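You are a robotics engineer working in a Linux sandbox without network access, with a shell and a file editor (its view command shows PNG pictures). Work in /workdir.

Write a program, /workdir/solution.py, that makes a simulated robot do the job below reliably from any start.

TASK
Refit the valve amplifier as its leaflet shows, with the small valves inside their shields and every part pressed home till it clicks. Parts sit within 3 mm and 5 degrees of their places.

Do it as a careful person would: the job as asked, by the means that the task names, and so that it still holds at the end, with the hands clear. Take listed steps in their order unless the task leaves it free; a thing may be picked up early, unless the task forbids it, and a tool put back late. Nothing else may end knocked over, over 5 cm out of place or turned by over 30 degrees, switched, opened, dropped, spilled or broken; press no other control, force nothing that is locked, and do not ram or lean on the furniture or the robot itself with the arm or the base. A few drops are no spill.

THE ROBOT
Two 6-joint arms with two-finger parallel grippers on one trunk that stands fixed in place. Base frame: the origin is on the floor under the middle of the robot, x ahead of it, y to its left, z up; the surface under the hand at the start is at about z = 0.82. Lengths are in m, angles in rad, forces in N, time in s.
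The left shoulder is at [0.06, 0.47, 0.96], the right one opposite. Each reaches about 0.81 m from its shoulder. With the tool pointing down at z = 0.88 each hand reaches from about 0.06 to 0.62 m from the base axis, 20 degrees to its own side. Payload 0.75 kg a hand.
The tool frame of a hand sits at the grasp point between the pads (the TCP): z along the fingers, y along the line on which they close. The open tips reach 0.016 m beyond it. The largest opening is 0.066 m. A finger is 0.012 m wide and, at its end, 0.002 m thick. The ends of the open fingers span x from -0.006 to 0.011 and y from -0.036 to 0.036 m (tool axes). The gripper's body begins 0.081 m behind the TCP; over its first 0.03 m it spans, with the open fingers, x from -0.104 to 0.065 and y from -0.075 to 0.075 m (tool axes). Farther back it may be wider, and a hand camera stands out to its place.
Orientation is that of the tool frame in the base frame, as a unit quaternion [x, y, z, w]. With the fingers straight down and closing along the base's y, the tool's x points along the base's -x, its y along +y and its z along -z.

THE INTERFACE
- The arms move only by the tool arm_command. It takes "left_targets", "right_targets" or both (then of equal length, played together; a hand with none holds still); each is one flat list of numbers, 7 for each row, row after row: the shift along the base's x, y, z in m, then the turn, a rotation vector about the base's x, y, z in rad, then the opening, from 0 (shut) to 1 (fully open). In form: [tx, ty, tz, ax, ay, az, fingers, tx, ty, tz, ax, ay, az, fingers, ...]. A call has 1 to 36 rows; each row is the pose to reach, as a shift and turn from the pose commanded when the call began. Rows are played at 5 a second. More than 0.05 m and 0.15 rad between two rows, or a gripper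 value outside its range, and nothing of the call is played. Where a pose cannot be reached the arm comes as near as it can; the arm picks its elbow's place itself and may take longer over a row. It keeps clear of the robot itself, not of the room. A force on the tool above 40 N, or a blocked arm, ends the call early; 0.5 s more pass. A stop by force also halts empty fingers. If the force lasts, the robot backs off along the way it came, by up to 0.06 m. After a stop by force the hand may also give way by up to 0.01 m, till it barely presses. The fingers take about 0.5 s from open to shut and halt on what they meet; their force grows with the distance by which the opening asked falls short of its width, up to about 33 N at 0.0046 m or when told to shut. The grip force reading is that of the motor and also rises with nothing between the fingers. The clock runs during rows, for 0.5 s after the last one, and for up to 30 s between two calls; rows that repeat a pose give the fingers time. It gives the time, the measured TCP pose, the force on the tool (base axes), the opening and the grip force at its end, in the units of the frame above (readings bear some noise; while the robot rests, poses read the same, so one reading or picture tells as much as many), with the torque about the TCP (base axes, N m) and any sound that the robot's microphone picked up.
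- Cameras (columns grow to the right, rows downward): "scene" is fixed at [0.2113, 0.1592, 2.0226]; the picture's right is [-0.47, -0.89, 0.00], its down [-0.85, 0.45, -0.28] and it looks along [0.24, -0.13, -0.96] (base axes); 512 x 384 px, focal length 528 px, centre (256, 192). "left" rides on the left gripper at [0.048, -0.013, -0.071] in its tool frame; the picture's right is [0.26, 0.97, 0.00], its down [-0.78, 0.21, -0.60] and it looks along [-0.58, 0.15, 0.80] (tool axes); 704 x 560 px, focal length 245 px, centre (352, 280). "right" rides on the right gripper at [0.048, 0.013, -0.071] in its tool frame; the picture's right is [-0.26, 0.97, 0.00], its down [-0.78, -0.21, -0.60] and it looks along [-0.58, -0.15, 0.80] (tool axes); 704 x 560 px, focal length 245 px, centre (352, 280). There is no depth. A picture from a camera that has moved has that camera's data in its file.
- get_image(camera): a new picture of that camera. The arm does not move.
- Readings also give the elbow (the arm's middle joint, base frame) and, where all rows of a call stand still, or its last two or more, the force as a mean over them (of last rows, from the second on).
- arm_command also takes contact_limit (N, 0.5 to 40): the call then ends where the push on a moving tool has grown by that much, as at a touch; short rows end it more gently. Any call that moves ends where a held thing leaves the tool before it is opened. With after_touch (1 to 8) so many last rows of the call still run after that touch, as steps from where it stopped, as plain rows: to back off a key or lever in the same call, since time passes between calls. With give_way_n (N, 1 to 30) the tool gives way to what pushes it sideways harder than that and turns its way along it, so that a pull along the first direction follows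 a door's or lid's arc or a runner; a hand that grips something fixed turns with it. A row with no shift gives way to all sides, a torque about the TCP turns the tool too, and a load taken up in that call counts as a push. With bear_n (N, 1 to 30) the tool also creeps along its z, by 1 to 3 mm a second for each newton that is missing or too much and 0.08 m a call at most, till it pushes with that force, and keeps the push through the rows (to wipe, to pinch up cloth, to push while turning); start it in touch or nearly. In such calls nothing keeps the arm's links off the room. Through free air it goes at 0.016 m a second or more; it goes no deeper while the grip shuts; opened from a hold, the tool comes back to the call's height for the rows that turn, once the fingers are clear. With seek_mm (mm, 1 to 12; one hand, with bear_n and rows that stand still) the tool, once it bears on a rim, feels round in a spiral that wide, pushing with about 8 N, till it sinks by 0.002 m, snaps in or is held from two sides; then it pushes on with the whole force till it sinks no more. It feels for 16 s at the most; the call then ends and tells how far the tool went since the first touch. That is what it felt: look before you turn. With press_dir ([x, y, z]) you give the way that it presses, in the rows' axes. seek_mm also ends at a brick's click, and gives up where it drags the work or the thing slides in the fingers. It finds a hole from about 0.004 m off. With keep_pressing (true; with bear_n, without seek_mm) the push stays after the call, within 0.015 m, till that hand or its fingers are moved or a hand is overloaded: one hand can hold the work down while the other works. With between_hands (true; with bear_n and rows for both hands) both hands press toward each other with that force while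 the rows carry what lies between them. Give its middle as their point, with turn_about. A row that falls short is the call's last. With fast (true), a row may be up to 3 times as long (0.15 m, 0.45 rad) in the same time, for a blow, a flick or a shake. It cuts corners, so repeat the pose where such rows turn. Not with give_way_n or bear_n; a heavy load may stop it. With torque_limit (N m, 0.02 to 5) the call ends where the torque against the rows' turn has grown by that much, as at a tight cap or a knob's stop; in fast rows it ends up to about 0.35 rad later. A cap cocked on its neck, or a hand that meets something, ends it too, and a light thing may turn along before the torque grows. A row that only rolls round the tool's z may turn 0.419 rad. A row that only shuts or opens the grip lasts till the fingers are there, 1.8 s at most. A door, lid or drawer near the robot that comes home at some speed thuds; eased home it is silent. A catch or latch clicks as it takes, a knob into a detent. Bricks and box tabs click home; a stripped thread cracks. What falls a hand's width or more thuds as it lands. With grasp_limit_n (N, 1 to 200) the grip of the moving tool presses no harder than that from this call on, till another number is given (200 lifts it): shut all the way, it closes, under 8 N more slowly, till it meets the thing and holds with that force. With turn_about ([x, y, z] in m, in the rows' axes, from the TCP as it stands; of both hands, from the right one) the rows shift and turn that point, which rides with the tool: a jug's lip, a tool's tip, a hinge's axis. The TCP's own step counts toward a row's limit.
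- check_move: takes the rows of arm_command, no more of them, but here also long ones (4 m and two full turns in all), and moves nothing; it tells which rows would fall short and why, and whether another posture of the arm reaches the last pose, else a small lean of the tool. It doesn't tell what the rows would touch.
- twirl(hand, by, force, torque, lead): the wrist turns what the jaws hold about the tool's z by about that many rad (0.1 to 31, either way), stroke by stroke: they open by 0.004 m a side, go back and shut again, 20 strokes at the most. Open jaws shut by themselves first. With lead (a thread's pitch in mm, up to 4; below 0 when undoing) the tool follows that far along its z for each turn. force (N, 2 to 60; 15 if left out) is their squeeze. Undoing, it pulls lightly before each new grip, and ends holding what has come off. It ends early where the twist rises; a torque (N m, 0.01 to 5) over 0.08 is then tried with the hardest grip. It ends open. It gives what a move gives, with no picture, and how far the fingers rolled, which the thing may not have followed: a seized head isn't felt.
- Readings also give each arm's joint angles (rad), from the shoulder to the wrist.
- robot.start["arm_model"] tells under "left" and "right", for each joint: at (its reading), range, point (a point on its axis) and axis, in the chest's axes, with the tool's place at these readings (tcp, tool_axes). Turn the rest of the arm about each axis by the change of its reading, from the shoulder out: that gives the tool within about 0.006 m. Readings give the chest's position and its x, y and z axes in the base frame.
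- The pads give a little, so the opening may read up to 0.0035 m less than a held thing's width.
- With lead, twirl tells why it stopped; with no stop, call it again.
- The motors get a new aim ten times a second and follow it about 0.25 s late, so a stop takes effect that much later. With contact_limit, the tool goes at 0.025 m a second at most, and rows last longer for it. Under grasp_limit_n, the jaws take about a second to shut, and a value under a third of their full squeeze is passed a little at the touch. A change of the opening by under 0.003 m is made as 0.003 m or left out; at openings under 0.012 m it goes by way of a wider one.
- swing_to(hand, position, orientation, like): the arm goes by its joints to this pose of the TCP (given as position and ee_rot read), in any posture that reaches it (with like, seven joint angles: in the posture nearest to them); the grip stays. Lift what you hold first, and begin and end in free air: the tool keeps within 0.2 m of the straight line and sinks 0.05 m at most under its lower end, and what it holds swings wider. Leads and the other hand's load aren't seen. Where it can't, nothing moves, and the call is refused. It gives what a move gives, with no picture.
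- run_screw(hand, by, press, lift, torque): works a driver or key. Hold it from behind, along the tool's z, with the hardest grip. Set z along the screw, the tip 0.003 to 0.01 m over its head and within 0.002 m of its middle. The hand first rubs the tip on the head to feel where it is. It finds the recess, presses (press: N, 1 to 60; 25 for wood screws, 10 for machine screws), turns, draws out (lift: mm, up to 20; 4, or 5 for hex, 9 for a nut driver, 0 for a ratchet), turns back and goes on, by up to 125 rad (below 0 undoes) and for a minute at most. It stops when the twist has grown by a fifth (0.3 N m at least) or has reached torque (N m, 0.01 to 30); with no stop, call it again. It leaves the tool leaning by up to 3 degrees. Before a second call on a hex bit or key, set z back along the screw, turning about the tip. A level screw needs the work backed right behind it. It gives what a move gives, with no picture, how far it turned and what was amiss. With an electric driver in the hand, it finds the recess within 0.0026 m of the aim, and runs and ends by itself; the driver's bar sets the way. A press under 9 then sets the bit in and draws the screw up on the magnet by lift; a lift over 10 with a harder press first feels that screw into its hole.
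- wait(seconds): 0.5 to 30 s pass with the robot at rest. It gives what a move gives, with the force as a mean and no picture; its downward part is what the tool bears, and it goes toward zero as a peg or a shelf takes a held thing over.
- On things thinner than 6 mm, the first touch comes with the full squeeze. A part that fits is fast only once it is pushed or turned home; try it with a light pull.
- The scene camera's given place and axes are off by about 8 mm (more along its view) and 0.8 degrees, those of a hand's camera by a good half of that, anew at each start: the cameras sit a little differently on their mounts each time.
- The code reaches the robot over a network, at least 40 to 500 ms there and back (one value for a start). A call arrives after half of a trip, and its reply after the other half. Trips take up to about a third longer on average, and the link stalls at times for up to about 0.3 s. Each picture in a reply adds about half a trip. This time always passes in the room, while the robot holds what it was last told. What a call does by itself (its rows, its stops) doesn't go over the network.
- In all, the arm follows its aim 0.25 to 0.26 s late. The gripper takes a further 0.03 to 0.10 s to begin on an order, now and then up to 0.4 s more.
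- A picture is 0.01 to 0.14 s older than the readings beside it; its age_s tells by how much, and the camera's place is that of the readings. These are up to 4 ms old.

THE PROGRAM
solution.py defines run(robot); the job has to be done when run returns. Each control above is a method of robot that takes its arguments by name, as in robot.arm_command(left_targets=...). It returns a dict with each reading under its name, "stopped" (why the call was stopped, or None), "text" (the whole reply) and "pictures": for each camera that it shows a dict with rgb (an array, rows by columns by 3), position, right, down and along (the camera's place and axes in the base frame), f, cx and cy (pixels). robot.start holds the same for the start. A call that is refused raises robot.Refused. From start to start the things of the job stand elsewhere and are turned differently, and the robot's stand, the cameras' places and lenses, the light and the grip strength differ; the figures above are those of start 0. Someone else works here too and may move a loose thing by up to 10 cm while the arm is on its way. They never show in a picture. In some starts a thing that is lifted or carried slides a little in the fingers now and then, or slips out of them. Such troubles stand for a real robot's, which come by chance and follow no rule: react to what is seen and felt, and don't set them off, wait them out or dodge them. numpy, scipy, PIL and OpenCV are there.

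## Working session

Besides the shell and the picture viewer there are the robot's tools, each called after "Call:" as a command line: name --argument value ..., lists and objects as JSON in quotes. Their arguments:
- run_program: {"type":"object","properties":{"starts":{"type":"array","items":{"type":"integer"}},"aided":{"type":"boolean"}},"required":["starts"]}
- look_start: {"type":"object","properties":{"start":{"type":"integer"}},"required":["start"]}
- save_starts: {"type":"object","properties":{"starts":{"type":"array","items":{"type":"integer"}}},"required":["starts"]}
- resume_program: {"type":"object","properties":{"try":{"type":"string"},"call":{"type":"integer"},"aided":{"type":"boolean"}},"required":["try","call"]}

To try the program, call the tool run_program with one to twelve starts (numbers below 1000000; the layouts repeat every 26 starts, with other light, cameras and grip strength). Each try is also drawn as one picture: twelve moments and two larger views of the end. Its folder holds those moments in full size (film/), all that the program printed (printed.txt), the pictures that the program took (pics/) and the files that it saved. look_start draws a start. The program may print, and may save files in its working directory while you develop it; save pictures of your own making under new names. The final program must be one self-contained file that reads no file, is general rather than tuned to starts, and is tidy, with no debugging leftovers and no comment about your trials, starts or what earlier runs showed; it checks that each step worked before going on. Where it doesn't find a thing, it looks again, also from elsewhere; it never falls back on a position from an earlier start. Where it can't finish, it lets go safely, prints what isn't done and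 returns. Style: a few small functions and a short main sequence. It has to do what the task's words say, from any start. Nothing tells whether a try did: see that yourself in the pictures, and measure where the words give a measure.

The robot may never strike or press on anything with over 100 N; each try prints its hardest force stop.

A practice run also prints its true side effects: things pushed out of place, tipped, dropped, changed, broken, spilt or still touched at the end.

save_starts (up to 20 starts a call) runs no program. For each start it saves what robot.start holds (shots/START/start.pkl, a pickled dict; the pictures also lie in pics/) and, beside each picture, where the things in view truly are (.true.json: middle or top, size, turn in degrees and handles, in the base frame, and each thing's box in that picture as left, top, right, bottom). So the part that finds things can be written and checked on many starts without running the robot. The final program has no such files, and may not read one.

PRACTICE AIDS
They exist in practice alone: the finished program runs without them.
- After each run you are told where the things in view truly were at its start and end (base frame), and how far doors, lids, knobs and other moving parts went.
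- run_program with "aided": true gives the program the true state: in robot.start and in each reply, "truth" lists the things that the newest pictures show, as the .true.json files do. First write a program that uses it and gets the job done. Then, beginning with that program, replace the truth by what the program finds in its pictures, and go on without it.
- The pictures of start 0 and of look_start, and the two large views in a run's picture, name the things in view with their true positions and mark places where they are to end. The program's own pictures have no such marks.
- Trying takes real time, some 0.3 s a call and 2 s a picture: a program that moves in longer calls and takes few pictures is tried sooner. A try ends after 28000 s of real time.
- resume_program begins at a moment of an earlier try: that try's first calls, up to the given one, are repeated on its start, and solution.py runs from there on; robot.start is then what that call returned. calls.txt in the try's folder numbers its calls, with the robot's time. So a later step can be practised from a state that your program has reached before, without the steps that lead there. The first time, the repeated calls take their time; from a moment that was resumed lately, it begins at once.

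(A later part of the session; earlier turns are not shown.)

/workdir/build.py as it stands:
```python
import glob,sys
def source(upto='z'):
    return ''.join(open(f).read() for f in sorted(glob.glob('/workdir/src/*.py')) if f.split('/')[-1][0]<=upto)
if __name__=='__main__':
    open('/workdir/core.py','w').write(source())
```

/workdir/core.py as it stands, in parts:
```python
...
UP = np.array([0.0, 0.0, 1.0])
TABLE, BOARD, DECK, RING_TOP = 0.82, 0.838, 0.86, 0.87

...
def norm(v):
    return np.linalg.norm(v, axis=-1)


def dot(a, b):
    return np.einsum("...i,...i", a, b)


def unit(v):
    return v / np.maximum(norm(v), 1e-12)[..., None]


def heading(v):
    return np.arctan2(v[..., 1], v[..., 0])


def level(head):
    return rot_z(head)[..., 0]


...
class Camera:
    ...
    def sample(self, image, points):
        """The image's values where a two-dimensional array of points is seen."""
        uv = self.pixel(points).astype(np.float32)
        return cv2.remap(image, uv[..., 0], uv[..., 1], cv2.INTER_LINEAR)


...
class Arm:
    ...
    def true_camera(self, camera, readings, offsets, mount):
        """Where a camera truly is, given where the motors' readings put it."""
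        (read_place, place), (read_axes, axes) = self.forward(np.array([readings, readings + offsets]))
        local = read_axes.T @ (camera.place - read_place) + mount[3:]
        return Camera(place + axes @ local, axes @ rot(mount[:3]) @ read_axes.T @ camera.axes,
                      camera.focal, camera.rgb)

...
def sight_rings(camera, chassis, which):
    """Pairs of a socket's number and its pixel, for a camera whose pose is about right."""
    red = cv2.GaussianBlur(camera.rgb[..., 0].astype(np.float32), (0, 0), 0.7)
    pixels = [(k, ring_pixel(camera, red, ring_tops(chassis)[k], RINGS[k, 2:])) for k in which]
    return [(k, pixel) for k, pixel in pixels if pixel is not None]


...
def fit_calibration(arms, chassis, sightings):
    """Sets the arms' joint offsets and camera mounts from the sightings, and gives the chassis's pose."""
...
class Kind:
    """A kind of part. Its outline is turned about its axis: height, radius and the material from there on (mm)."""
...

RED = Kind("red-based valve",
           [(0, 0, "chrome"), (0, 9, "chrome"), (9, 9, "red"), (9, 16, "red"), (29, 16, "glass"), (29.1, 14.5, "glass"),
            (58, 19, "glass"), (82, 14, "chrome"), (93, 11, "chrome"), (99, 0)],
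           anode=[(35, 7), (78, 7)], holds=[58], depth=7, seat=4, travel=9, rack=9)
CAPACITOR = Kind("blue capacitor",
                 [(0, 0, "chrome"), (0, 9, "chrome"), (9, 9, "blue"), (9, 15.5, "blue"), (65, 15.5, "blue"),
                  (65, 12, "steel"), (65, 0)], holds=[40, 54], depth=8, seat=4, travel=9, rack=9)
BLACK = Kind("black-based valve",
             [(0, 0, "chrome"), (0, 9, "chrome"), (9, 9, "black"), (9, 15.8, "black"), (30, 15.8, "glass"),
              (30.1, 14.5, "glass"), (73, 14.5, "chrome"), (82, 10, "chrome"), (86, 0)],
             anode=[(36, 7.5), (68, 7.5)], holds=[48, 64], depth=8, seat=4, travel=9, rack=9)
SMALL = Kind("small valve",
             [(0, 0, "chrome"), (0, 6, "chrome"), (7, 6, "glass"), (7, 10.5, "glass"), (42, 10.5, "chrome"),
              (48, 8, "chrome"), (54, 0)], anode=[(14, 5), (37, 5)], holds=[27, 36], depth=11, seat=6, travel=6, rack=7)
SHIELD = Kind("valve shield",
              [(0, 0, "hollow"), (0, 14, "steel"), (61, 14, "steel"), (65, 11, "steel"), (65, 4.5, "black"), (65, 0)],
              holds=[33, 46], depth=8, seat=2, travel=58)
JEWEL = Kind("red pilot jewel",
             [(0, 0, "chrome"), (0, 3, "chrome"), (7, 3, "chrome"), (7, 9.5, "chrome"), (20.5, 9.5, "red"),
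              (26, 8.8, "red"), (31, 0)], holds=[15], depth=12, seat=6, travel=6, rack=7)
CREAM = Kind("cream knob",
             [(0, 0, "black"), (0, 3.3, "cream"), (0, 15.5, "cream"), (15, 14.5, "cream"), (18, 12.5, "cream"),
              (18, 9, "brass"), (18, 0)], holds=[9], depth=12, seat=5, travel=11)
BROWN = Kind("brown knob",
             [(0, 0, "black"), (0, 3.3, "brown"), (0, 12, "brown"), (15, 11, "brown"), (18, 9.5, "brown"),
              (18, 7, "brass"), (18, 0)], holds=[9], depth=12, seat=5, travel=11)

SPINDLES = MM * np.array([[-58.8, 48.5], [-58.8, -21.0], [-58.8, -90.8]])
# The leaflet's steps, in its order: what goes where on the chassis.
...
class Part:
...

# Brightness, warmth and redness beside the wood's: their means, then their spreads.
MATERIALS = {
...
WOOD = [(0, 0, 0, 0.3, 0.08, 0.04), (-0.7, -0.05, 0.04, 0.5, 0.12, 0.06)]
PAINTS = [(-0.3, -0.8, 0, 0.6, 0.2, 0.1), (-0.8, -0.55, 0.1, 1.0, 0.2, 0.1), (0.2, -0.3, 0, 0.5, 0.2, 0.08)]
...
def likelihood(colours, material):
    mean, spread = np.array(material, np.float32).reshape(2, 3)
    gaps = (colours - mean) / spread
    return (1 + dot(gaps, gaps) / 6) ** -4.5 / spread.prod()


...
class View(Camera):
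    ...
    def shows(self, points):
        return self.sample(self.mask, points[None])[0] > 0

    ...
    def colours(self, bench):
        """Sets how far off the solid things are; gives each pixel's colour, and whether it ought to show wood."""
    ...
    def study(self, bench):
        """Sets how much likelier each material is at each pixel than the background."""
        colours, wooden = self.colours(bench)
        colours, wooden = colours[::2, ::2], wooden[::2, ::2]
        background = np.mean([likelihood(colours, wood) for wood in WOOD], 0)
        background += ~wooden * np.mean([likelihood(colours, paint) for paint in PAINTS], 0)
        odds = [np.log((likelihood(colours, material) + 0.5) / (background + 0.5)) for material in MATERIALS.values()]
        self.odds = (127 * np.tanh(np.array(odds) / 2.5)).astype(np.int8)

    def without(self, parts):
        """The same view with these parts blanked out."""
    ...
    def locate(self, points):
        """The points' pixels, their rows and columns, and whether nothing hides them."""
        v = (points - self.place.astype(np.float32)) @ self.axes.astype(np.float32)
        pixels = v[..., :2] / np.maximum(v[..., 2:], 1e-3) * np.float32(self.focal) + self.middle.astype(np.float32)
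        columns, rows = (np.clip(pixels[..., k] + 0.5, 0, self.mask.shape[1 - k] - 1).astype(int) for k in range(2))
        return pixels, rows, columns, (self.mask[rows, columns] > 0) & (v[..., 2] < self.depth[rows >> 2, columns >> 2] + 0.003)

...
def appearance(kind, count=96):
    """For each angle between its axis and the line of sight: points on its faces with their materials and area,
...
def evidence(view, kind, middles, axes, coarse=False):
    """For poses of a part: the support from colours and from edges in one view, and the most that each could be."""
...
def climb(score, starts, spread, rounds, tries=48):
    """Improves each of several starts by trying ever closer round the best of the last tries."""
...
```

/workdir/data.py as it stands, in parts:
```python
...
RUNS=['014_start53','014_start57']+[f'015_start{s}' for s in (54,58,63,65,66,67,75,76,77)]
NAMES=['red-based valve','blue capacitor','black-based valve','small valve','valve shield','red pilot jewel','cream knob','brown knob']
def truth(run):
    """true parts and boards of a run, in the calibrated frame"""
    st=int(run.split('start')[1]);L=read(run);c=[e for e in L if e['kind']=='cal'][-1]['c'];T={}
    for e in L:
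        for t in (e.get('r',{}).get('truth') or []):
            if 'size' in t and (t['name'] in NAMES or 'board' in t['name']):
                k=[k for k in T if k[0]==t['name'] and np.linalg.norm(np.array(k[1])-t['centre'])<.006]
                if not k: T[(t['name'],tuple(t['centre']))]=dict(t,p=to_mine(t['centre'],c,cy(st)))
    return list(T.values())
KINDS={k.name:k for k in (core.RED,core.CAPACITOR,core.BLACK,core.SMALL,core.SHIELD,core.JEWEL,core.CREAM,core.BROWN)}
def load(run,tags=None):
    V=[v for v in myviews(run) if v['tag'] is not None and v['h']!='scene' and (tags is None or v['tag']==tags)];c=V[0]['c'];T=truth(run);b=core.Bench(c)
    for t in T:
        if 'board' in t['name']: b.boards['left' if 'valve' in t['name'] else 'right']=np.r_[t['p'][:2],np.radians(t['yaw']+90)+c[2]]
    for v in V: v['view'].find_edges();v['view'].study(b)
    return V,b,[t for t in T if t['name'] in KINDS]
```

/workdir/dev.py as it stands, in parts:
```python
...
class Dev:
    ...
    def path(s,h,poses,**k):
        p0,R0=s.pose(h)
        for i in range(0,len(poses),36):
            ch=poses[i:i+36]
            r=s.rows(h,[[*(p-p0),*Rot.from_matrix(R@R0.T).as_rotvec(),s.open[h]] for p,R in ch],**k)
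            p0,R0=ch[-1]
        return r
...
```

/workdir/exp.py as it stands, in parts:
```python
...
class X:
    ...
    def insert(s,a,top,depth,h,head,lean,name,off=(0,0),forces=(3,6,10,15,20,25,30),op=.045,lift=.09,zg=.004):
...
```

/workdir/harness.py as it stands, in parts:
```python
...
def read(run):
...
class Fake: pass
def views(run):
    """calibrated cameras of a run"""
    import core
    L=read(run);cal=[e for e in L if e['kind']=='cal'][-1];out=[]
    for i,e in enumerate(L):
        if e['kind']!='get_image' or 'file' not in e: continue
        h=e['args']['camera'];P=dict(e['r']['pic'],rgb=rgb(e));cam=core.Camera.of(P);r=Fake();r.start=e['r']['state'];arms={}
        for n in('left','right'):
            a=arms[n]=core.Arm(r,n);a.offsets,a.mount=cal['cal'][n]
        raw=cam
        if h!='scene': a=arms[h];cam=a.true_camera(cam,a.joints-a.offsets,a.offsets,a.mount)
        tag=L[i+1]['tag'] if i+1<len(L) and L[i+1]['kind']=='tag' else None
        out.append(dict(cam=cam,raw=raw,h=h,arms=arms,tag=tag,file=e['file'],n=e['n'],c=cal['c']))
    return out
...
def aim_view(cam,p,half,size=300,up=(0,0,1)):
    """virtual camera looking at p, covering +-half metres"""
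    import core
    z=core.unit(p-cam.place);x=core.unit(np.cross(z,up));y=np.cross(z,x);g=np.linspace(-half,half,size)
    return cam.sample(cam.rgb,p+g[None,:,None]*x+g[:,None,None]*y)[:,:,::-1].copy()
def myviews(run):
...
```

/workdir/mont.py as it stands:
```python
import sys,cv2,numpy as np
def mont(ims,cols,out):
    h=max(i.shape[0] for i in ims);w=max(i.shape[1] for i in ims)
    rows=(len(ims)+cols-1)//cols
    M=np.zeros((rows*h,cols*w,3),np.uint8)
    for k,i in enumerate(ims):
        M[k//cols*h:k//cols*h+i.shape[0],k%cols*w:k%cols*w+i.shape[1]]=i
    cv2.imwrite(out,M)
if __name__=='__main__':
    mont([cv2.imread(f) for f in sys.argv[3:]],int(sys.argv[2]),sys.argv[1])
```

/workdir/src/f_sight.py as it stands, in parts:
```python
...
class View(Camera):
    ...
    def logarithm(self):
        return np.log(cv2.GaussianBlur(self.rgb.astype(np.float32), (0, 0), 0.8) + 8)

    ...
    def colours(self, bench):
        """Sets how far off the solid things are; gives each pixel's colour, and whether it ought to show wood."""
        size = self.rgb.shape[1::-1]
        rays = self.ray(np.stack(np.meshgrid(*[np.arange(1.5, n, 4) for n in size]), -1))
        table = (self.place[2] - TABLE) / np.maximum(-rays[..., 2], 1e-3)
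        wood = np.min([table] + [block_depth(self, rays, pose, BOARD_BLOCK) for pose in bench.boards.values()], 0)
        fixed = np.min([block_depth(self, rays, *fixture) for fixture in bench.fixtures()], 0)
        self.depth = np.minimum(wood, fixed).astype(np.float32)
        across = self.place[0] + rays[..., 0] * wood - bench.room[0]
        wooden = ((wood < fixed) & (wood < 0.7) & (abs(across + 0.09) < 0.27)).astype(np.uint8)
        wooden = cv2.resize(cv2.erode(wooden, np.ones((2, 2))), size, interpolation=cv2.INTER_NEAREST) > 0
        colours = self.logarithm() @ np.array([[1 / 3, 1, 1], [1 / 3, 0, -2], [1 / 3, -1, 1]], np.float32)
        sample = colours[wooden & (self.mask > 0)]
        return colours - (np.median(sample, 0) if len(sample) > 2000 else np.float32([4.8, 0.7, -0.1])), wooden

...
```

```bash
cd /workdir && cat > fitall.py <<'E'
from data import *
from core import *
def score(W,k,P,coarse):
    e=sum(evidence(w,k,P[:,:3],unit(P[:,3:]),coarse) for w in W);return e[0]+6*e[1]
def fit_true(run):
    V,b,T=load(run);out=[]
    for t in T:
        k=KINDS[t['name']];h='left' if t['p'][1]>b.room[1] else 'right'
        W=[v['view'] for v in V if v['h']==h and v['view'].shows(t['p'][None])[0]]
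        ti=np.radians(t['tilt'])
        axes=[UP*np.cos(ti)] if t['tilt'] in(0,180) else [level(a)*np.sin(ti)+UP*np.cos(ti) for a in np.arange(16)*np.pi/8]
        P=np.array([np.r_[t['p']-[0,0,.001],a] for a in axes]);s=score(W,k,P,True);P=P[np.argsort(-s)[:4]]
        sp=0 if len(axes)==1 else 1
        P=climb(lambda P:score(W,k,P,False),climb(lambda P:score(W,k,P,True),P,[.002]*3+[.12*sp]*3,4),[.001]*3+[.04*sp]*3,6)
        s=score(W,k,P,False);p=P[np.argmax(s)];a=unit(p[3:]);flip=s[dot(unit(P[:,3:]),a)<0]
        out.append(dict(t,mid=p[:3],axis=a,h=h))
        if sp: print(run,t['name'][:9],(p[:3]-t['p'])*1000,'tilt',t['tilt'],round(np.degrees(np.arccos(a[2]))),'yaw',t['yaw'],round(np.degrees(heading(a))),round(s.max()),flip.max().round() if len(flip) else '')
    return out
if __name__=='__main__':
    pickle.dump({r:fit_true(r) for r in RUNS},open('v/fits.pkl','wb'))
E
time python fitall.py
```

```text
014_start53 small val [-0.5   0.34  0.52] tilt 90 91 yaw -120.0 -119 4721 4578.0
014_start53 valve shi [3.97 5.36 9.26] tilt 90 83 yaw 180.0 -76 2525 2385.0
014_start53 valve shi [-1.3   0.77 -2.87] tilt 90 89 yaw 91.0 1 4903 4006.0
014_start53 brown kno [-2.02  1.21 -1.91] tilt 90 89 yaw 178.0 -96 3549 2431.0
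014_start57 valve shi [-0.13 -0.01 -1.  ] tilt 90 89 yaw 90.0 32 6721 6044.0
014_start57 valve shi [-1.56  3.16 -0.78] tilt 90 90 yaw -169.0 96 7997 7695.0
014_start57 cream kno [ 0.63  0.57 -0.17] tilt 140 137 yaw 70.0 38 1477 
014_start57 brown kno [-0.47 -0.61 -0.01] tilt 89 90 yaw 100.0 -170 4408 3314.0
015_start54 small val [-1.59 -1.21 -2.86] tilt 90 91 yaw -111.0 -112 2809 2529.0
015_start54 valve shi [4.5  3.8  0.52] tilt 89 81 yaw 145.0 53 6575 6520.0
015_start54 valve shi [-0.79  1.12 -2.83] tilt 90 89 yaw -132.0 138 9519 8708.0
015_start58 black-bas [-0.68  1.91 -1.23] tilt 92 91 yaw -88.0 -180 9750 5106.0
015_start58 small val [-0.42  2.75 -1.37] tilt 90 84 yaw 157.0 68 5125 4882.0
015_start58 valve shi [-0.33  1.87 -4.21] tilt 90 90 yaw -95.0 177 8570 7578.0
015_start58 valve shi [-0.84  1.55 -4.  ] tilt 90 88 yaw -1.0 83 13705 12682.0
015_start58 red pilot [-0.59  0.73 -3.86] tilt 90 86 yaw -94.0 -6 1642 
015_start58 cream kno [-0.43  2.19 -1.73] tilt 86 82 yaw -179.0 89 3096 2510.0
015_start63 small val [ 0.04  0.79 -4.14] tilt 90 92 yaw 156.0 -112 5789 5477.0
015_start63 valve shi [-0.24  0.5  -2.67] tilt 90 92 yaw -169.0 -148 6430 6290.0
015_start63 red pilot [-1.14  0.94 -2.15] tilt 90 85 yaw 98.0 98 1673 
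015_start65 valve shi [0.73 1.58 0.11] tilt 89 99 yaw 125.0 -148 7043 6822.0
015_start65 valve shi [-0.64  3.08 -2.84] tilt 90 87 yaw -173.0 97 7062 6758.0
015_start66 black-bas [-1.8   1.02 -2.86] tilt 92 93 yaw -172.0 99 10522 6111.0
015_start66 valve shi [-1.11  1.26 -1.87] tilt 90 90 yaw -114.0 177 8928 8358.0
015_start66 cream kno [-2.    0.88  1.01] tilt 89 84 yaw 86.0 176 1282 1035.0
015_start67 small val [-0.51  0.2  -0.9 ] tilt 90 86 yaw -90.0 -90 5702 5637.0
015_start67 valve shi [-0.9  -0.27 -2.1 ] tilt 90 91 yaw -168.0 171 10449 10245.0
015_start67 cream kno [-0.37  1.22 -0.64] tilt 89 86 yaw 64.0 156 3317 2913.0
015_start67 brown kno [-1.13  1.59 -1.11] tilt 89 94 yaw 5.0 -81 3740 3351.0
015_start75 valve shi [-1.3   0.55 -2.58] tilt 90 90 yaw 108.0 80 10533 9888.0
015_start75 valve shi [-1.34  0.99 -1.41] tilt 90 89 yaw 173.0 82 7664 7084.0
015_start75 red pilot [-2.24  0.39 -1.54] tilt 90 88 yaw -177.0 -88 2135 
015_start75 cream kno [-1.43  1.83 -0.87] tilt 86 86 yaw 98.0 -173 2562 1831.0
015_start76 small val [ 0.92  0.62 -3.76] tilt 90 89 yaw 103.0 14 5075 4977.0
015_start76 valve shi [-1.53  0.62 -3.12] tilt 90 89 yaw 87.0 177 4660 4131.0
015_start77 small val [ 1.81  0.67 -4.58] tilt 90 93 yaw 173.0 -6 3610 3465.0
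015_start77 valve shi [0.2  6.51 3.39] tilt 90 93 yaw 89.0 -6 1975 1922.0
real	0m57.789s
user	0m55.012s
sys	0m1.100s
```

```bash
cd /workdir && cat > t.py <<'E'
from data import *
from core import *
from mont import mont
import warnings;warnings.simplefilter('ignore')
F=pickle.load(open('v/fits.pkl','rb'));A={}
for run in RUNS:
    V=[v for v in myviews(run) if v['tag'] is not None and v['h']!='scene']
    for t in F[run]:
        k=KINDS[t['name']]
        for v in V:
            w=v['view']
            if v['h']!=t['h'] or not w.shows(t['mid'][None])[0]: continue
            s=w.place-t['mid'];ang=np.degrees(np.arccos(dot(unit(s),t['axis'])))
            if norm(s)>.19 or not 35<ang<125: continue
            A.setdefault(k.name,[]).append((abs(ang-90)+norm(s)*300,w,t,run))
ims=[]
for n,k in KINDS.items():
    L=sorted(A[n],key=lambda a:a[0]);seen=set();c=0
    for _,w,t,run in L:
        if (run,tuple(t['mid'])) in seen: continue
        seen.add((run,tuple(t['mid'])));c+=1
        if c>5: break
        z=unit(t['mid']-w.place);x=unit(np.cross(z,t['axis']));y=np.cross(z,x);half=max(k.length*.6,.024);g=np.linspace(-half,half,240)
        im=w.sample(w.rgb,t['mid']+g[None,:,None]*x+g[:,None,None]*y)[:,:,::-1].copy()
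        im=(255*(im/255.)**.7).astype(np.uint8)
        pts,_,_,_=appearance(k);sight=w.place-t['mid'];which=int(np.rint(np.arccos(dot(unit(sight),t['axis']))/np.pi*45))
        ac=unit(np.cross(t['axis'],sight));fr=np.stack([np.cross(ac,t['axis']),ac,t['axis']]);P=t['mid']-t['axis']*k.length/2+pts[which][96:192]@fr
        d=P-w.place;P=w.place+d*(norm(sight)/(d@z))[:,None]-t['mid']
        for p in P: cv2.circle(im,(int((p@x/half+1)*120),int((p@y/half+1)*120)),1,(0,255,0),-1)
        ims.append(im)
    while len(ims)%5: ims.append(0*im)
mont([ims[j*5+i] for i in range(5) for j in range(8)],8,'v/a.png')
E
python t.py
```

```text
(no output)
```

View /workdir/v/a.png

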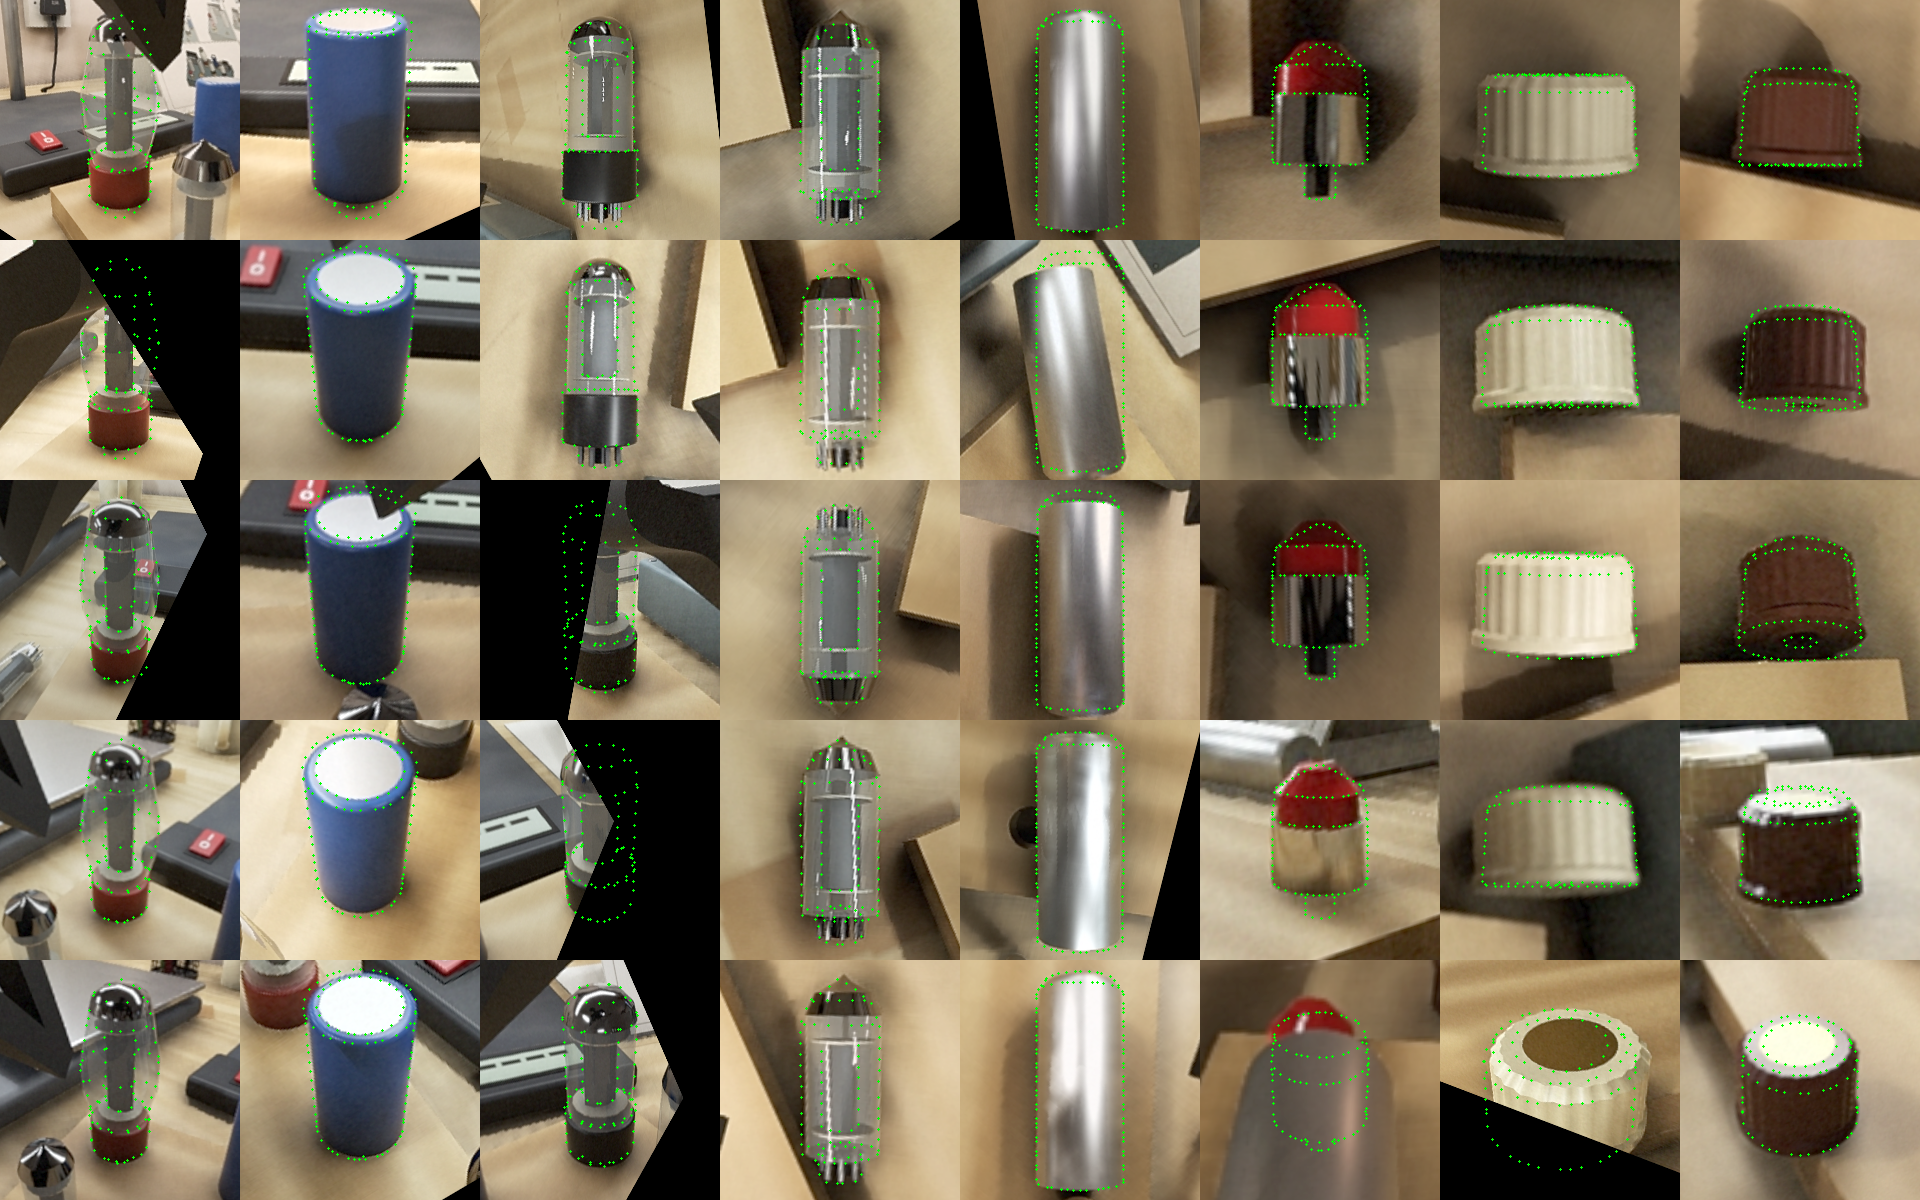

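```bash
cd /workdir && cat > t.py <<'E'
from data import *
from core import *
from mont import mont
import warnings;warnings.simplefilter('ignore')
F=pickle.load(open('v/fits.pkl','rb'));ims=[]
print({t['name']:t['size'] for t in F[RUNS[0]]})
for run in RUNS:
    V=[v for v in myviews(run) if v['tag'] is not None and v['h']!='scene']
    for t in F[run]:
        if t['name']!='valve shield' or t['tilt']<50: continue
        for sg in(1,-1):
            e=t['mid']+sg*t['axis']*.032
            W=[v['view'] for v in V if v['h']==t['h'] and v['view'].shows(e[None])[0] and norm(v['view'].place-e)<.3]
            w=max(W,key=lambda w:dot(unit(w.place-e),sg*t['axis']));im=aim_view(w,e,.026,160);im=(255*(im/255.)**.7).astype(np.uint8)
            cv2.putText(im,f"{run[-2:]} {'top' if sg>0 else 'foot'} {np.degrees(np.arccos(dot(unit(w.place-e),sg*t['axis']))):.0f}",(2,14),0,.5,(0,255,0));ims.append(im)
mont(ims,10,'v/a.png')
E
python t.py
```

```text
{'red-based valve': [0.038, 0.038, 0.099], 'blue capacitor': [0.031, 0.031, 0.065], 'black-based valve': [0.032, 0.032, 0.086], 'small valve': [0.021, 0.021, 0.054], 'valve shield': [0.028, 0.028, 0.065], 'red pilot jewel': [0.019, 0.019, 0.031], 'cream knob': [0.031, 0.031, 0.018], 'brown knob': [0.024, 0.024, 0.018]}
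```

View /workdir/v/a.png

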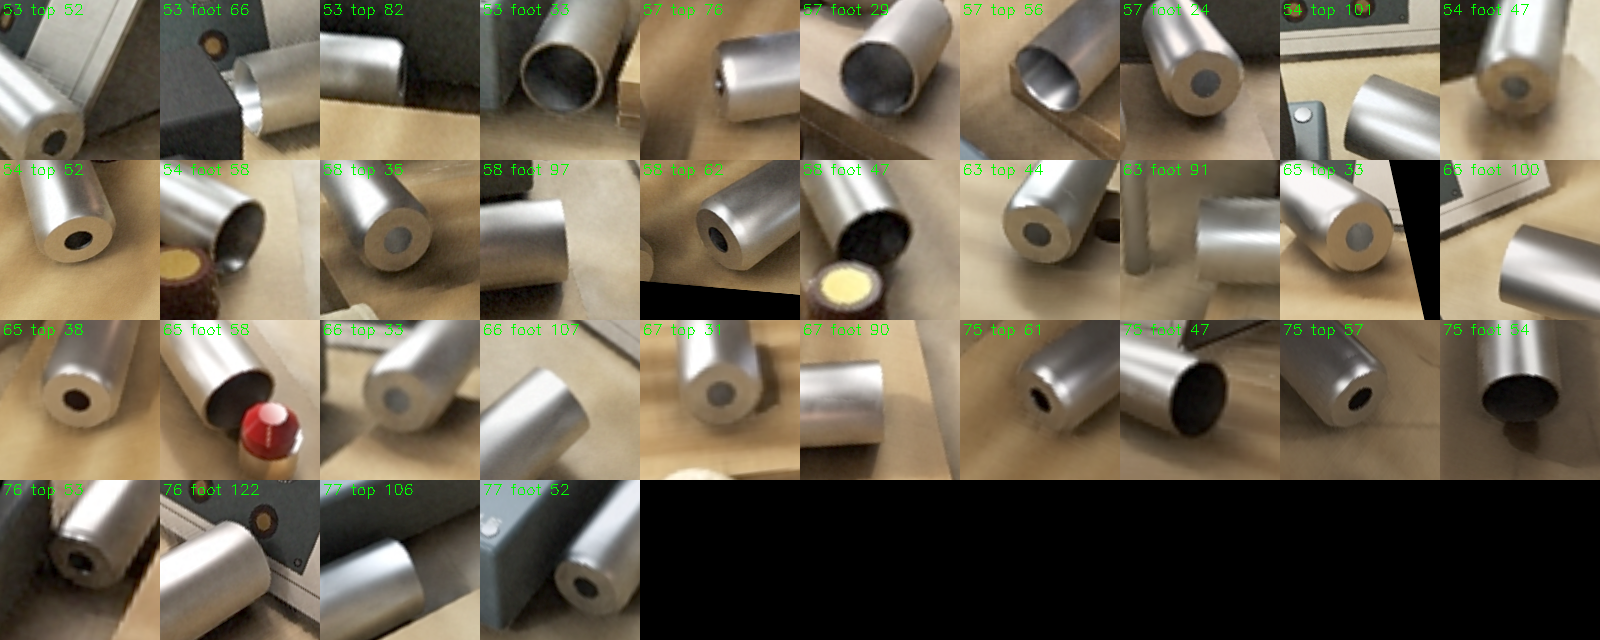

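```bash
cd /workdir && python - <<'E'
import re
s=open('src/d_world.py').read()
a=s.index('RED = Kind(');b=s.index('SPINDLES =')
s=s[:a]+'''RED = Kind("red-based valve",
           [(0, 0, "chrome"), (0, 9, "chrome"), (9, 9, "red"), (9, 16, "red"), (29, 16, "glass"), (29.1, 14.5, "glass"),
            (58, 19, "glass"), (82, 14, "getter"), (93, 11, "getter"), (99, 0)],
           anode=[(35, 7), (78, 7)], holds=[58], depth=7, seat=4, travel=9, rack=9)
CAPACITOR = Kind("blue capacitor",
                 [(0, 0, "chrome"), (0, 9, "chrome"), (9, 9, "blue"), (9, 15.2, "blue"), (64, 15.2, "blue"),
                  (65, 12, "lid"), (65, 0)], holds=[40, 54], depth=8, seat=4, travel=9, rack=9)
BLACK = Kind("black-based valve",
             [(0, 0, "chrome"), (0, 9, "chrome"), (9, 9, "black"), (9, 15.8, "black"), (30, 15.8, "glass"),
              (30.1, 14.2, "glass"), (73, 14.2, "getter"), (82, 10, "getter"), (86, 0)],
             anode=[(36, 7.5), (68, 7.5)], holds=[48, 64], depth=8, seat=4, travel=9, rack=9)
SMALL = Kind("small valve",
             [(0, 0, "chrome"), (0, 6, "chrome"), (6, 6, "glass"), (6, 10.2, "glass"), (43.5, 10.2, "getter"),
              (50.5, 7, "getter"), (54, 0)], anode=[(14, 5), (37, 5)], holds=[27, 36], depth=11, seat=6, travel=6, rack=7)
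SHIELD = Kind("valve shield",
              [(0, 0, "hollow"), (0, 13.9, "steel"), (61, 13.9, "steel"), (64.5, 10.5, "mirror"), (64.5, 4.7, "hollow"),
               (64.5, 0)], holds=[33, 46], depth=8, seat=2, travel=58)
JEWEL = Kind("red pilot jewel",
             [(0, 0, "chrome"), (0, 3, "chrome"), (7, 3, "chrome"), (7, 9.5, "chrome"), (20.5, 9.2, "ruby"),
              (25.5, 8.6, "ruby"), (30, 4.5, "ruby"), (31, 0)], holds=[15], depth=12, seat=6, travel=6, rack=7)
CREAM = Kind("cream knob",
             [(0, 0, "black"), (0, 3.3, "cream"), (0, 15.5, "cream"), (15.5, 14.7, "cream"), (18, 12.5, "cream"),
              (18, 9, "brass"), (18, 0)], holds=[9], depth=12, seat=5, travel=11)
BROWN = Kind("brown knob",
             [(0, 0, "black"), (0, 3.3, "brown"), (0, 12, "brown"), (15.5, 11.2, "brown"), (18, 9.5, "brown"),
              (18, 7, "brass"), (18, 0)], holds=[9], depth=12, seat=5, travel=11)

'''+s[b:]
open('src/d_world.py','w').write(s)
s=open('src/f_sight.py').read()
a=s.index('# Brightness, warmth');b=s.index('WOOD = ')
s=s[:a]+'''# Brightness, warmth and redness beside the wood's: their means, their spreads, and the share that looks like background.
MATERIALS = {
    "chrome": (-0.9, -0.4, 0.1, 0.9, 0.25, 0.1, 0.4), "getter": (-1.2, -0.4, 0.1, 0.9, 0.25, 0.1, 0.2),
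    "steel": (0, -0.45, 0.1, 0.6, 0.2, 0.07, 0.2), "lid": (0.5, -0.45, 0.1, 0.6, 0.2, 0.07, 0.2),
    "mirror": (0, -0.35, 0.1, 0.6, 0.2, 0.07, 0.8),
    "hollow": (-1, -0.35, 0.1, 0.8, 0.2, 0.1, 0.05), "glass": (-0.3, -0.35, 0.05, 0.5, 0.2, 0.07, 0.3),
    "anode": (-0.6, -0.5, 0.1, 0.4, 0.15, 0.06, 0.1), "black": (-1.6, -0.5, 0.1, 0.6, 0.25, 0.12, 0.05),
    "red": (-0.9, 0.9, 1.3, 0.5, 0.5, 0.5, 0.05), "ruby": (-0.9, 0.9, 1.3, 0.5, 0.5, 0.5, 0.05), "blue": (-0.5, -1.7, 0.1, 0.5, 0.4, 0.2, 0.05),
    "cream": (0.2, -0.3, -0.03, 0.45, 0.12, 0.06, 0.05), "brown": (-1.4, 0.1, 0.6, 0.5, 0.3, 0.25, 0.05),
    "brass": (-0.3, 0.7, -0.4, 0.5, 0.35, 0.25, 0.2)}
'''+s[b:]
s=s.replace('''    mean, spread = np.array(material, np.float32).reshape(2, 3)''','''    mean, spread = np.array(material[:6], np.float32).reshape(2, 3)''')
s=s.replace('''        odds = [np.log((likelihood(colours, material) + 0.5) / (background + 0.5)) for material in MATERIALS.values()]
        self.odds = (127 * np.tanh(np.array(odds) / 2.5)).astype(np.int8)''','''        odds = [material[6] + (1 - material[6]) * (likelihood(colours, material) + 0.3) / (background + 0.3)
                for material in MATERIALS.values()]
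        self.odds = (127 * np.tanh(np.log(odds) / 2.5)).astype(np.int8)''')
open('src/f_sight.py','w').write(s)
E
python build.py
cat > recal.py <<'E'
from harness import *
import core,sys
from core import *
from data import RUNS
def recal(run,passes=2):
    L=read(run);cal=[e for e in L if e['kind']=='cal'][-1];V=views(run);V=[v for v in V if v['h']!='scene']
    arms=list(V[0]['arms'].values());c=cal['c'];shots=[(arms[v['h']=='right'],v['raw'],v['arms'][v['h']].joints-v['arms'][v['h']].offsets) for v in V if v['tag'] is None]
    for _ in range(passes):
        S=[(a,cam,r,sight_rings(a.true_camera(cam,r,a.offsets,a.mount),c,range(7))) for a,cam,r in shots];S=[s for s in S if len(s[3])>=3]
        c,res=fit_calibration(arms,c,S)
    print(run,len(S),sum(len(s[3]) for s in S),np.sqrt(np.mean(res[25:]**2)).round(3),(c-cal['c'])*[1000,1000,57])
    return dict(c=c,cal={a.name:(a.offsets,a.mount) for a in arms})
if __name__=='__main__':
    core.RING_TOP=float(sys.argv[1])
    pickle.dump({r:recal(r) for r in RUNS},open('v/recal.pkl','wb'))
E
python - <<'E'
s=open('/workdir/harness.py').read()
s=s.replace("L=read(run);cal=[e for e in L if e['kind']=='cal'][-1];out=[]","L=read(run);cal=calib(run,L);out=[]")
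s=s.replace("def views(run):","def calib(run,L):\n    R=pickle.load(open('/workdir/v/recal.pkl','rb')) if os.path.exists('/workdir/v/recal.pkl') else {}\n    return R.get(run) or [e for e in L if e['kind']=='cal'][-1]\ndef views(run):")
open('/workdir/harness.py','w').write(s)
s=open('/workdir/data.py').read()
s=s.replace("c=[e for e in L if e['kind']=='cal'][-1]['c']","c=calib(run,L)['c']")
open('/workdir/data.py','w').write(s)
E
time python recal.py 0.8715
```

```text
014_start53 16 111 0.28 [-0.42  0.05 -0.  ]
014_start57 16 111 0.296 [-0.4   0.06 -0.  ]
015_start54 16 109 0.25 [-0.34 -0.1  -0.03]
015_start58 16 109 0.298 [-0.44  0.12 -0.01]
015_start63 16 112 0.243 [-0.39  0.08 -0.01]
015_start65 12 80 0.201 [-0.3   0.38 -0.02]
015_start66 15 103 0.243 [-0.34  0.34  0.01]
015_start67 16 111 0.268 [-0.39  0.09 -0.01]
015_start75 16 109 0.235 [-0.51  0.13 -0.01]
015_start76 16 109 0.211 [-0.44  0.1  -0.01]
015_start77 14 97 0.256 [-0.33  0.13 -0.04]
real	0m16.237s
user	0m15.737s
sys	0m0.285s
```

```bash
cd /workdir && sed -i 's/0.82, 0.838, 0.86, 0.87$/0.82, 0.838, 0.86, 0.8715/' src/a_geom.py && python build.py && cat > em.py <<'E'
from data import *
from core import *
F=pickle.load(open('v/fits.pkl','rb'));names=list(MATERIALS);C=[];M=[];B=[];WB=[]
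for run in RUNS:
    V,b,T=load(run);parts=[Part(KINDS[t['name']],t['mid']-t['axis']*KINDS[t['name']].length/2,t['axis']) for t in F[run]]
    for v in V:
        w=v['view'];col,wooden=w.colours(b)
        m=w.without(parts).mask;m=cv2.erode(m,np.ones((7,7)))>0;big=cv2.resize(w.depth,m.shape[::-1])
        near=cv2.dilate((w.mask>m).astype(np.uint8),np.ones((61,61)))>0
        for tag,sel in((0,m&wooden&near&(big<.35)),(1,m&~wooden&near&(big<.4))):
            c=col[sel][::150];WB.append(np.c_[c,np.full(len(c),tag)])
        for p in parts:
            s=w.place-p.middle
            if norm(s)>.26: continue
            u=w.without([o for o in parts if norm(w.place-o.middle)<norm(s)-1e-6])
            pts,mat,_,_=appearance(p.kind);which=int(np.rint(np.arccos(dot(unit(s),p.axis))/np.pi*45));ac=unit(np.cross(p.axis,s));fr=np.stack([np.cross(ac,p.axis),ac,p.axis])
            _,r,c,seen=u.locate(p.foot+pts[which][:96]@fr);r,c=r[seen],c[seen];C.append(col[r,c]);M.append(mat[which][seen])
C=np.vstack(C);M=np.concatenate(M);WB=np.vstack(WB)
def tfit(X,r,m):
    g=(X-m[:3])/m[3:6];u=r*9/(6+dot(g,g));mu=u@X/u.sum();return np.r_[mu,np.sqrt(u@(X-mu)**2/r.sum())]
def mix(X,ms):
    ms=[np.array(m) for m in ms];pi=np.ones(len(ms))
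    for _ in range(30):
        R=np.array([p*likelihood(X,m) for p,m in zip(pi,ms)]);R/=R.sum(0);ms=[tfit(X,r,m) for r,m in zip(R,ms)];pi=R.mean(1)
    return ms,pi
W,pi=mix(WB[WB[:,3]==0,:3],WOOD);print('WOOD',[tuple(m.round(2).tolist()) for m in W],pi)
P,pi=mix(WB[WB[:,3]==1,:3],PAINTS+WOOD[:1]);print('PAINT',[tuple(m.round(2).tolist()) for m in P],pi)
for i,n in enumerate(names):
    X=C[M==i];m=np.array(MATERIALS[n][:6]);w=MATERIALS[n][6];bg=np.mean([likelihood(X,x) for x in W],0)
    for _ in range(25):
        a=(1-w)*likelihood(X,m);r=a/(a+w*bg);m=tfit(X,r,m);w=1-r.mean()
    print(f'"{n}": {tuple(np.r_[m,w].round(2).tolist())},',len(X))
E
python fitall.py >v/log.txt; python em.py
```

```text
WOOD [(0.09, -0.03, 0.0, 0.12, 0.06, 0.02), (-0.28, 0.1, -0.02, 0.32, 0.09, 0.04)] [0.58 0.42]
PAINT [(-1.09, -0.41, -0.18, 0.43, 0.18, 0.22), (-0.55, -0.42, 0.11, 0.51, 0.14, 0.06), (0.33, -0.38, 0.13, 0.2, 0.1, 0.02), (-0.53, -0.01, 0.0, 0.55, 0.09, 0.04)] [0.05 0.47 0.29 0.19]
"chrome": (-0.63, 0.0, 0.05, 0.39, 0.24, 0.09, 0.13), 4085
"getter": (-0.96, -0.2, 0.12, 0.58, 0.14, 0.05, 0.13), 10763
"steel": (0.06, -0.42, 0.13, 0.47, 0.13, 0.04, 0.25), 14487
"lid": (0.41, -0.42, 0.16, 0.18, 0.06, 0.03, 0.0), 1644
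"mirror": (0.14, -0.48, 0.15, 0.56, 0.09, 0.02, 0.46), 889
"hollow": (-1.12, -0.31, 0.12, 0.65, 0.18, 0.06, 0.03), 687
"glass": (-0.51, -0.19, 0.07, 0.33, 0.11, 0.03, 0.19), 17806
"anode": (-0.78, -0.2, 0.08, 0.28, 0.12, 0.03, 0.03), 5691
"black": (-1.7, 0.03, 0.06, 0.4, 0.19, 0.1, 0.05), 2577
"red": (-1.54, 0.77, 0.59, 0.36, 0.18, 0.19, 0.05), 1098
"ruby": (-1.04, 0.97, 1.37, 0.39, 0.36, 0.47, 0.01), 3867
"blue": (-1.01, -0.87, 0.32, 0.44, 0.33, 0.07, 0.01), 5707
"cream": (0.43, -0.3, 0.04, 0.14, 0.06, 0.03, 0.43), 6198
"brown": (-1.3, 0.3, 0.33, 0.37, 0.19, 0.12, 0.01), 14279
"brass": (-0.69, 0.62, -0.35, 0.5, 0.17, 0.11, 0.08), 3448
```

```bash
cd /workdir && python - <<'E'
s=open('src/f_sight.py').read()
s=s.replace("np.array([[1 / 3, 1, 1], [1 / 3, 0, -2], [1 / 3, -1, 1]], np.float32)","np.float32([[0.33, 1.07, 1], [0.34, 0.07, -2], [0.33, -0.93, 1]])").replace("[4.8, 0.7, -0.1]","[4.8, 1.7, -0.1]")
open('src/f_sight.py','w').write(s)
s=open('em.py').read()
s=s.replace("w=1-r.mean()","w=min(1-r.mean(),.12 if n=='cream' else 1)")
open('em.py','w').write(s)
E
python build.py; python em.py; python - <<'E'
import sys;sys.path.insert(0,'/workdir')
from data import *
o=[]
for run in RUNS[::2]:
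    V,b,T=load(run,'survey')
    for v in V[::5]:
        w=v['view'];c,wd=w.colours(b);o.append(np.median((w.logarithm()@np.float32([[0.33, 1.07, 1], [0.34, 0.07, -2], [0.33, -0.93, 1]])-c).reshape(-1,3),0))
print(np.mean(o,0),np.std(o,0))
E
```

```text
WOOD [(0.0, 0.03, -0.01, 0.16, 0.06, 0.02), (-0.16, -0.07, 0.03, 0.48, 0.07, 0.03)] [0.7 0.3]
PAINT [(-1.21, -0.56, -0.1, 0.44, 0.22, 0.21), (-0.65, -0.56, 0.11, 0.49, 0.14, 0.06), (0.31, -0.29, 0.13, 0.24, 0.07, 0.02), (-0.29, -0.07, 0.0, 0.42, 0.09, 0.03)] [0.07 0.44 0.34 0.16]
"chrome": (-0.59, -0.09, 0.04, 0.37, 0.24, 0.09, 0.05), 4085
"getter": (-0.95, -0.41, 0.13, 0.59, 0.13, 0.04, 0.18), 10763
"steel": (0.09, -0.4, 0.13, 0.48, 0.09, 0.03, 0.28), 14487
"lid": (0.41, -0.33, 0.15, 0.18, 0.06, 0.02, 0.0), 1644
"mirror": (0.11, -0.44, 0.15, 0.57, 0.08, 0.02, 0.45), 889
"hollow": (-1.12, -0.54, 0.12, 0.64, 0.18, 0.06, 0.07), 687
"glass": (-0.54, -0.32, 0.08, 0.32, 0.11, 0.03, 0.28), 17806
"anode": (-0.79, -0.37, 0.08, 0.27, 0.11, 0.03, 0.06), 5691
"black": (-1.72, -0.33, 0.06, 0.38, 0.2, 0.1, 0.07), 2577
"red": (-1.52, 0.44, 0.58, 0.39, 0.16, 0.2, 0.03), 1098
"ruby": (-1.04, 0.77, 1.36, 0.4, 0.33, 0.46, 0.01), 3867
"blue": (-1.02, -1.09, 0.32, 0.43, 0.33, 0.06, 0.02), 5707
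"cream": (0.23, -0.16, 0.01, 0.35, 0.07, 0.04, 0.04), 6198
"brown": (-1.28, 0.04, 0.33, 0.38, 0.17, 0.12, 0.01), 14279
"brass": (-0.67, 0.48, -0.35, 0.52, 0.14, 0.11, 0.08), 3448
[ 4.93  1.49 -0.16] [0.22 0.06 0.02]
```

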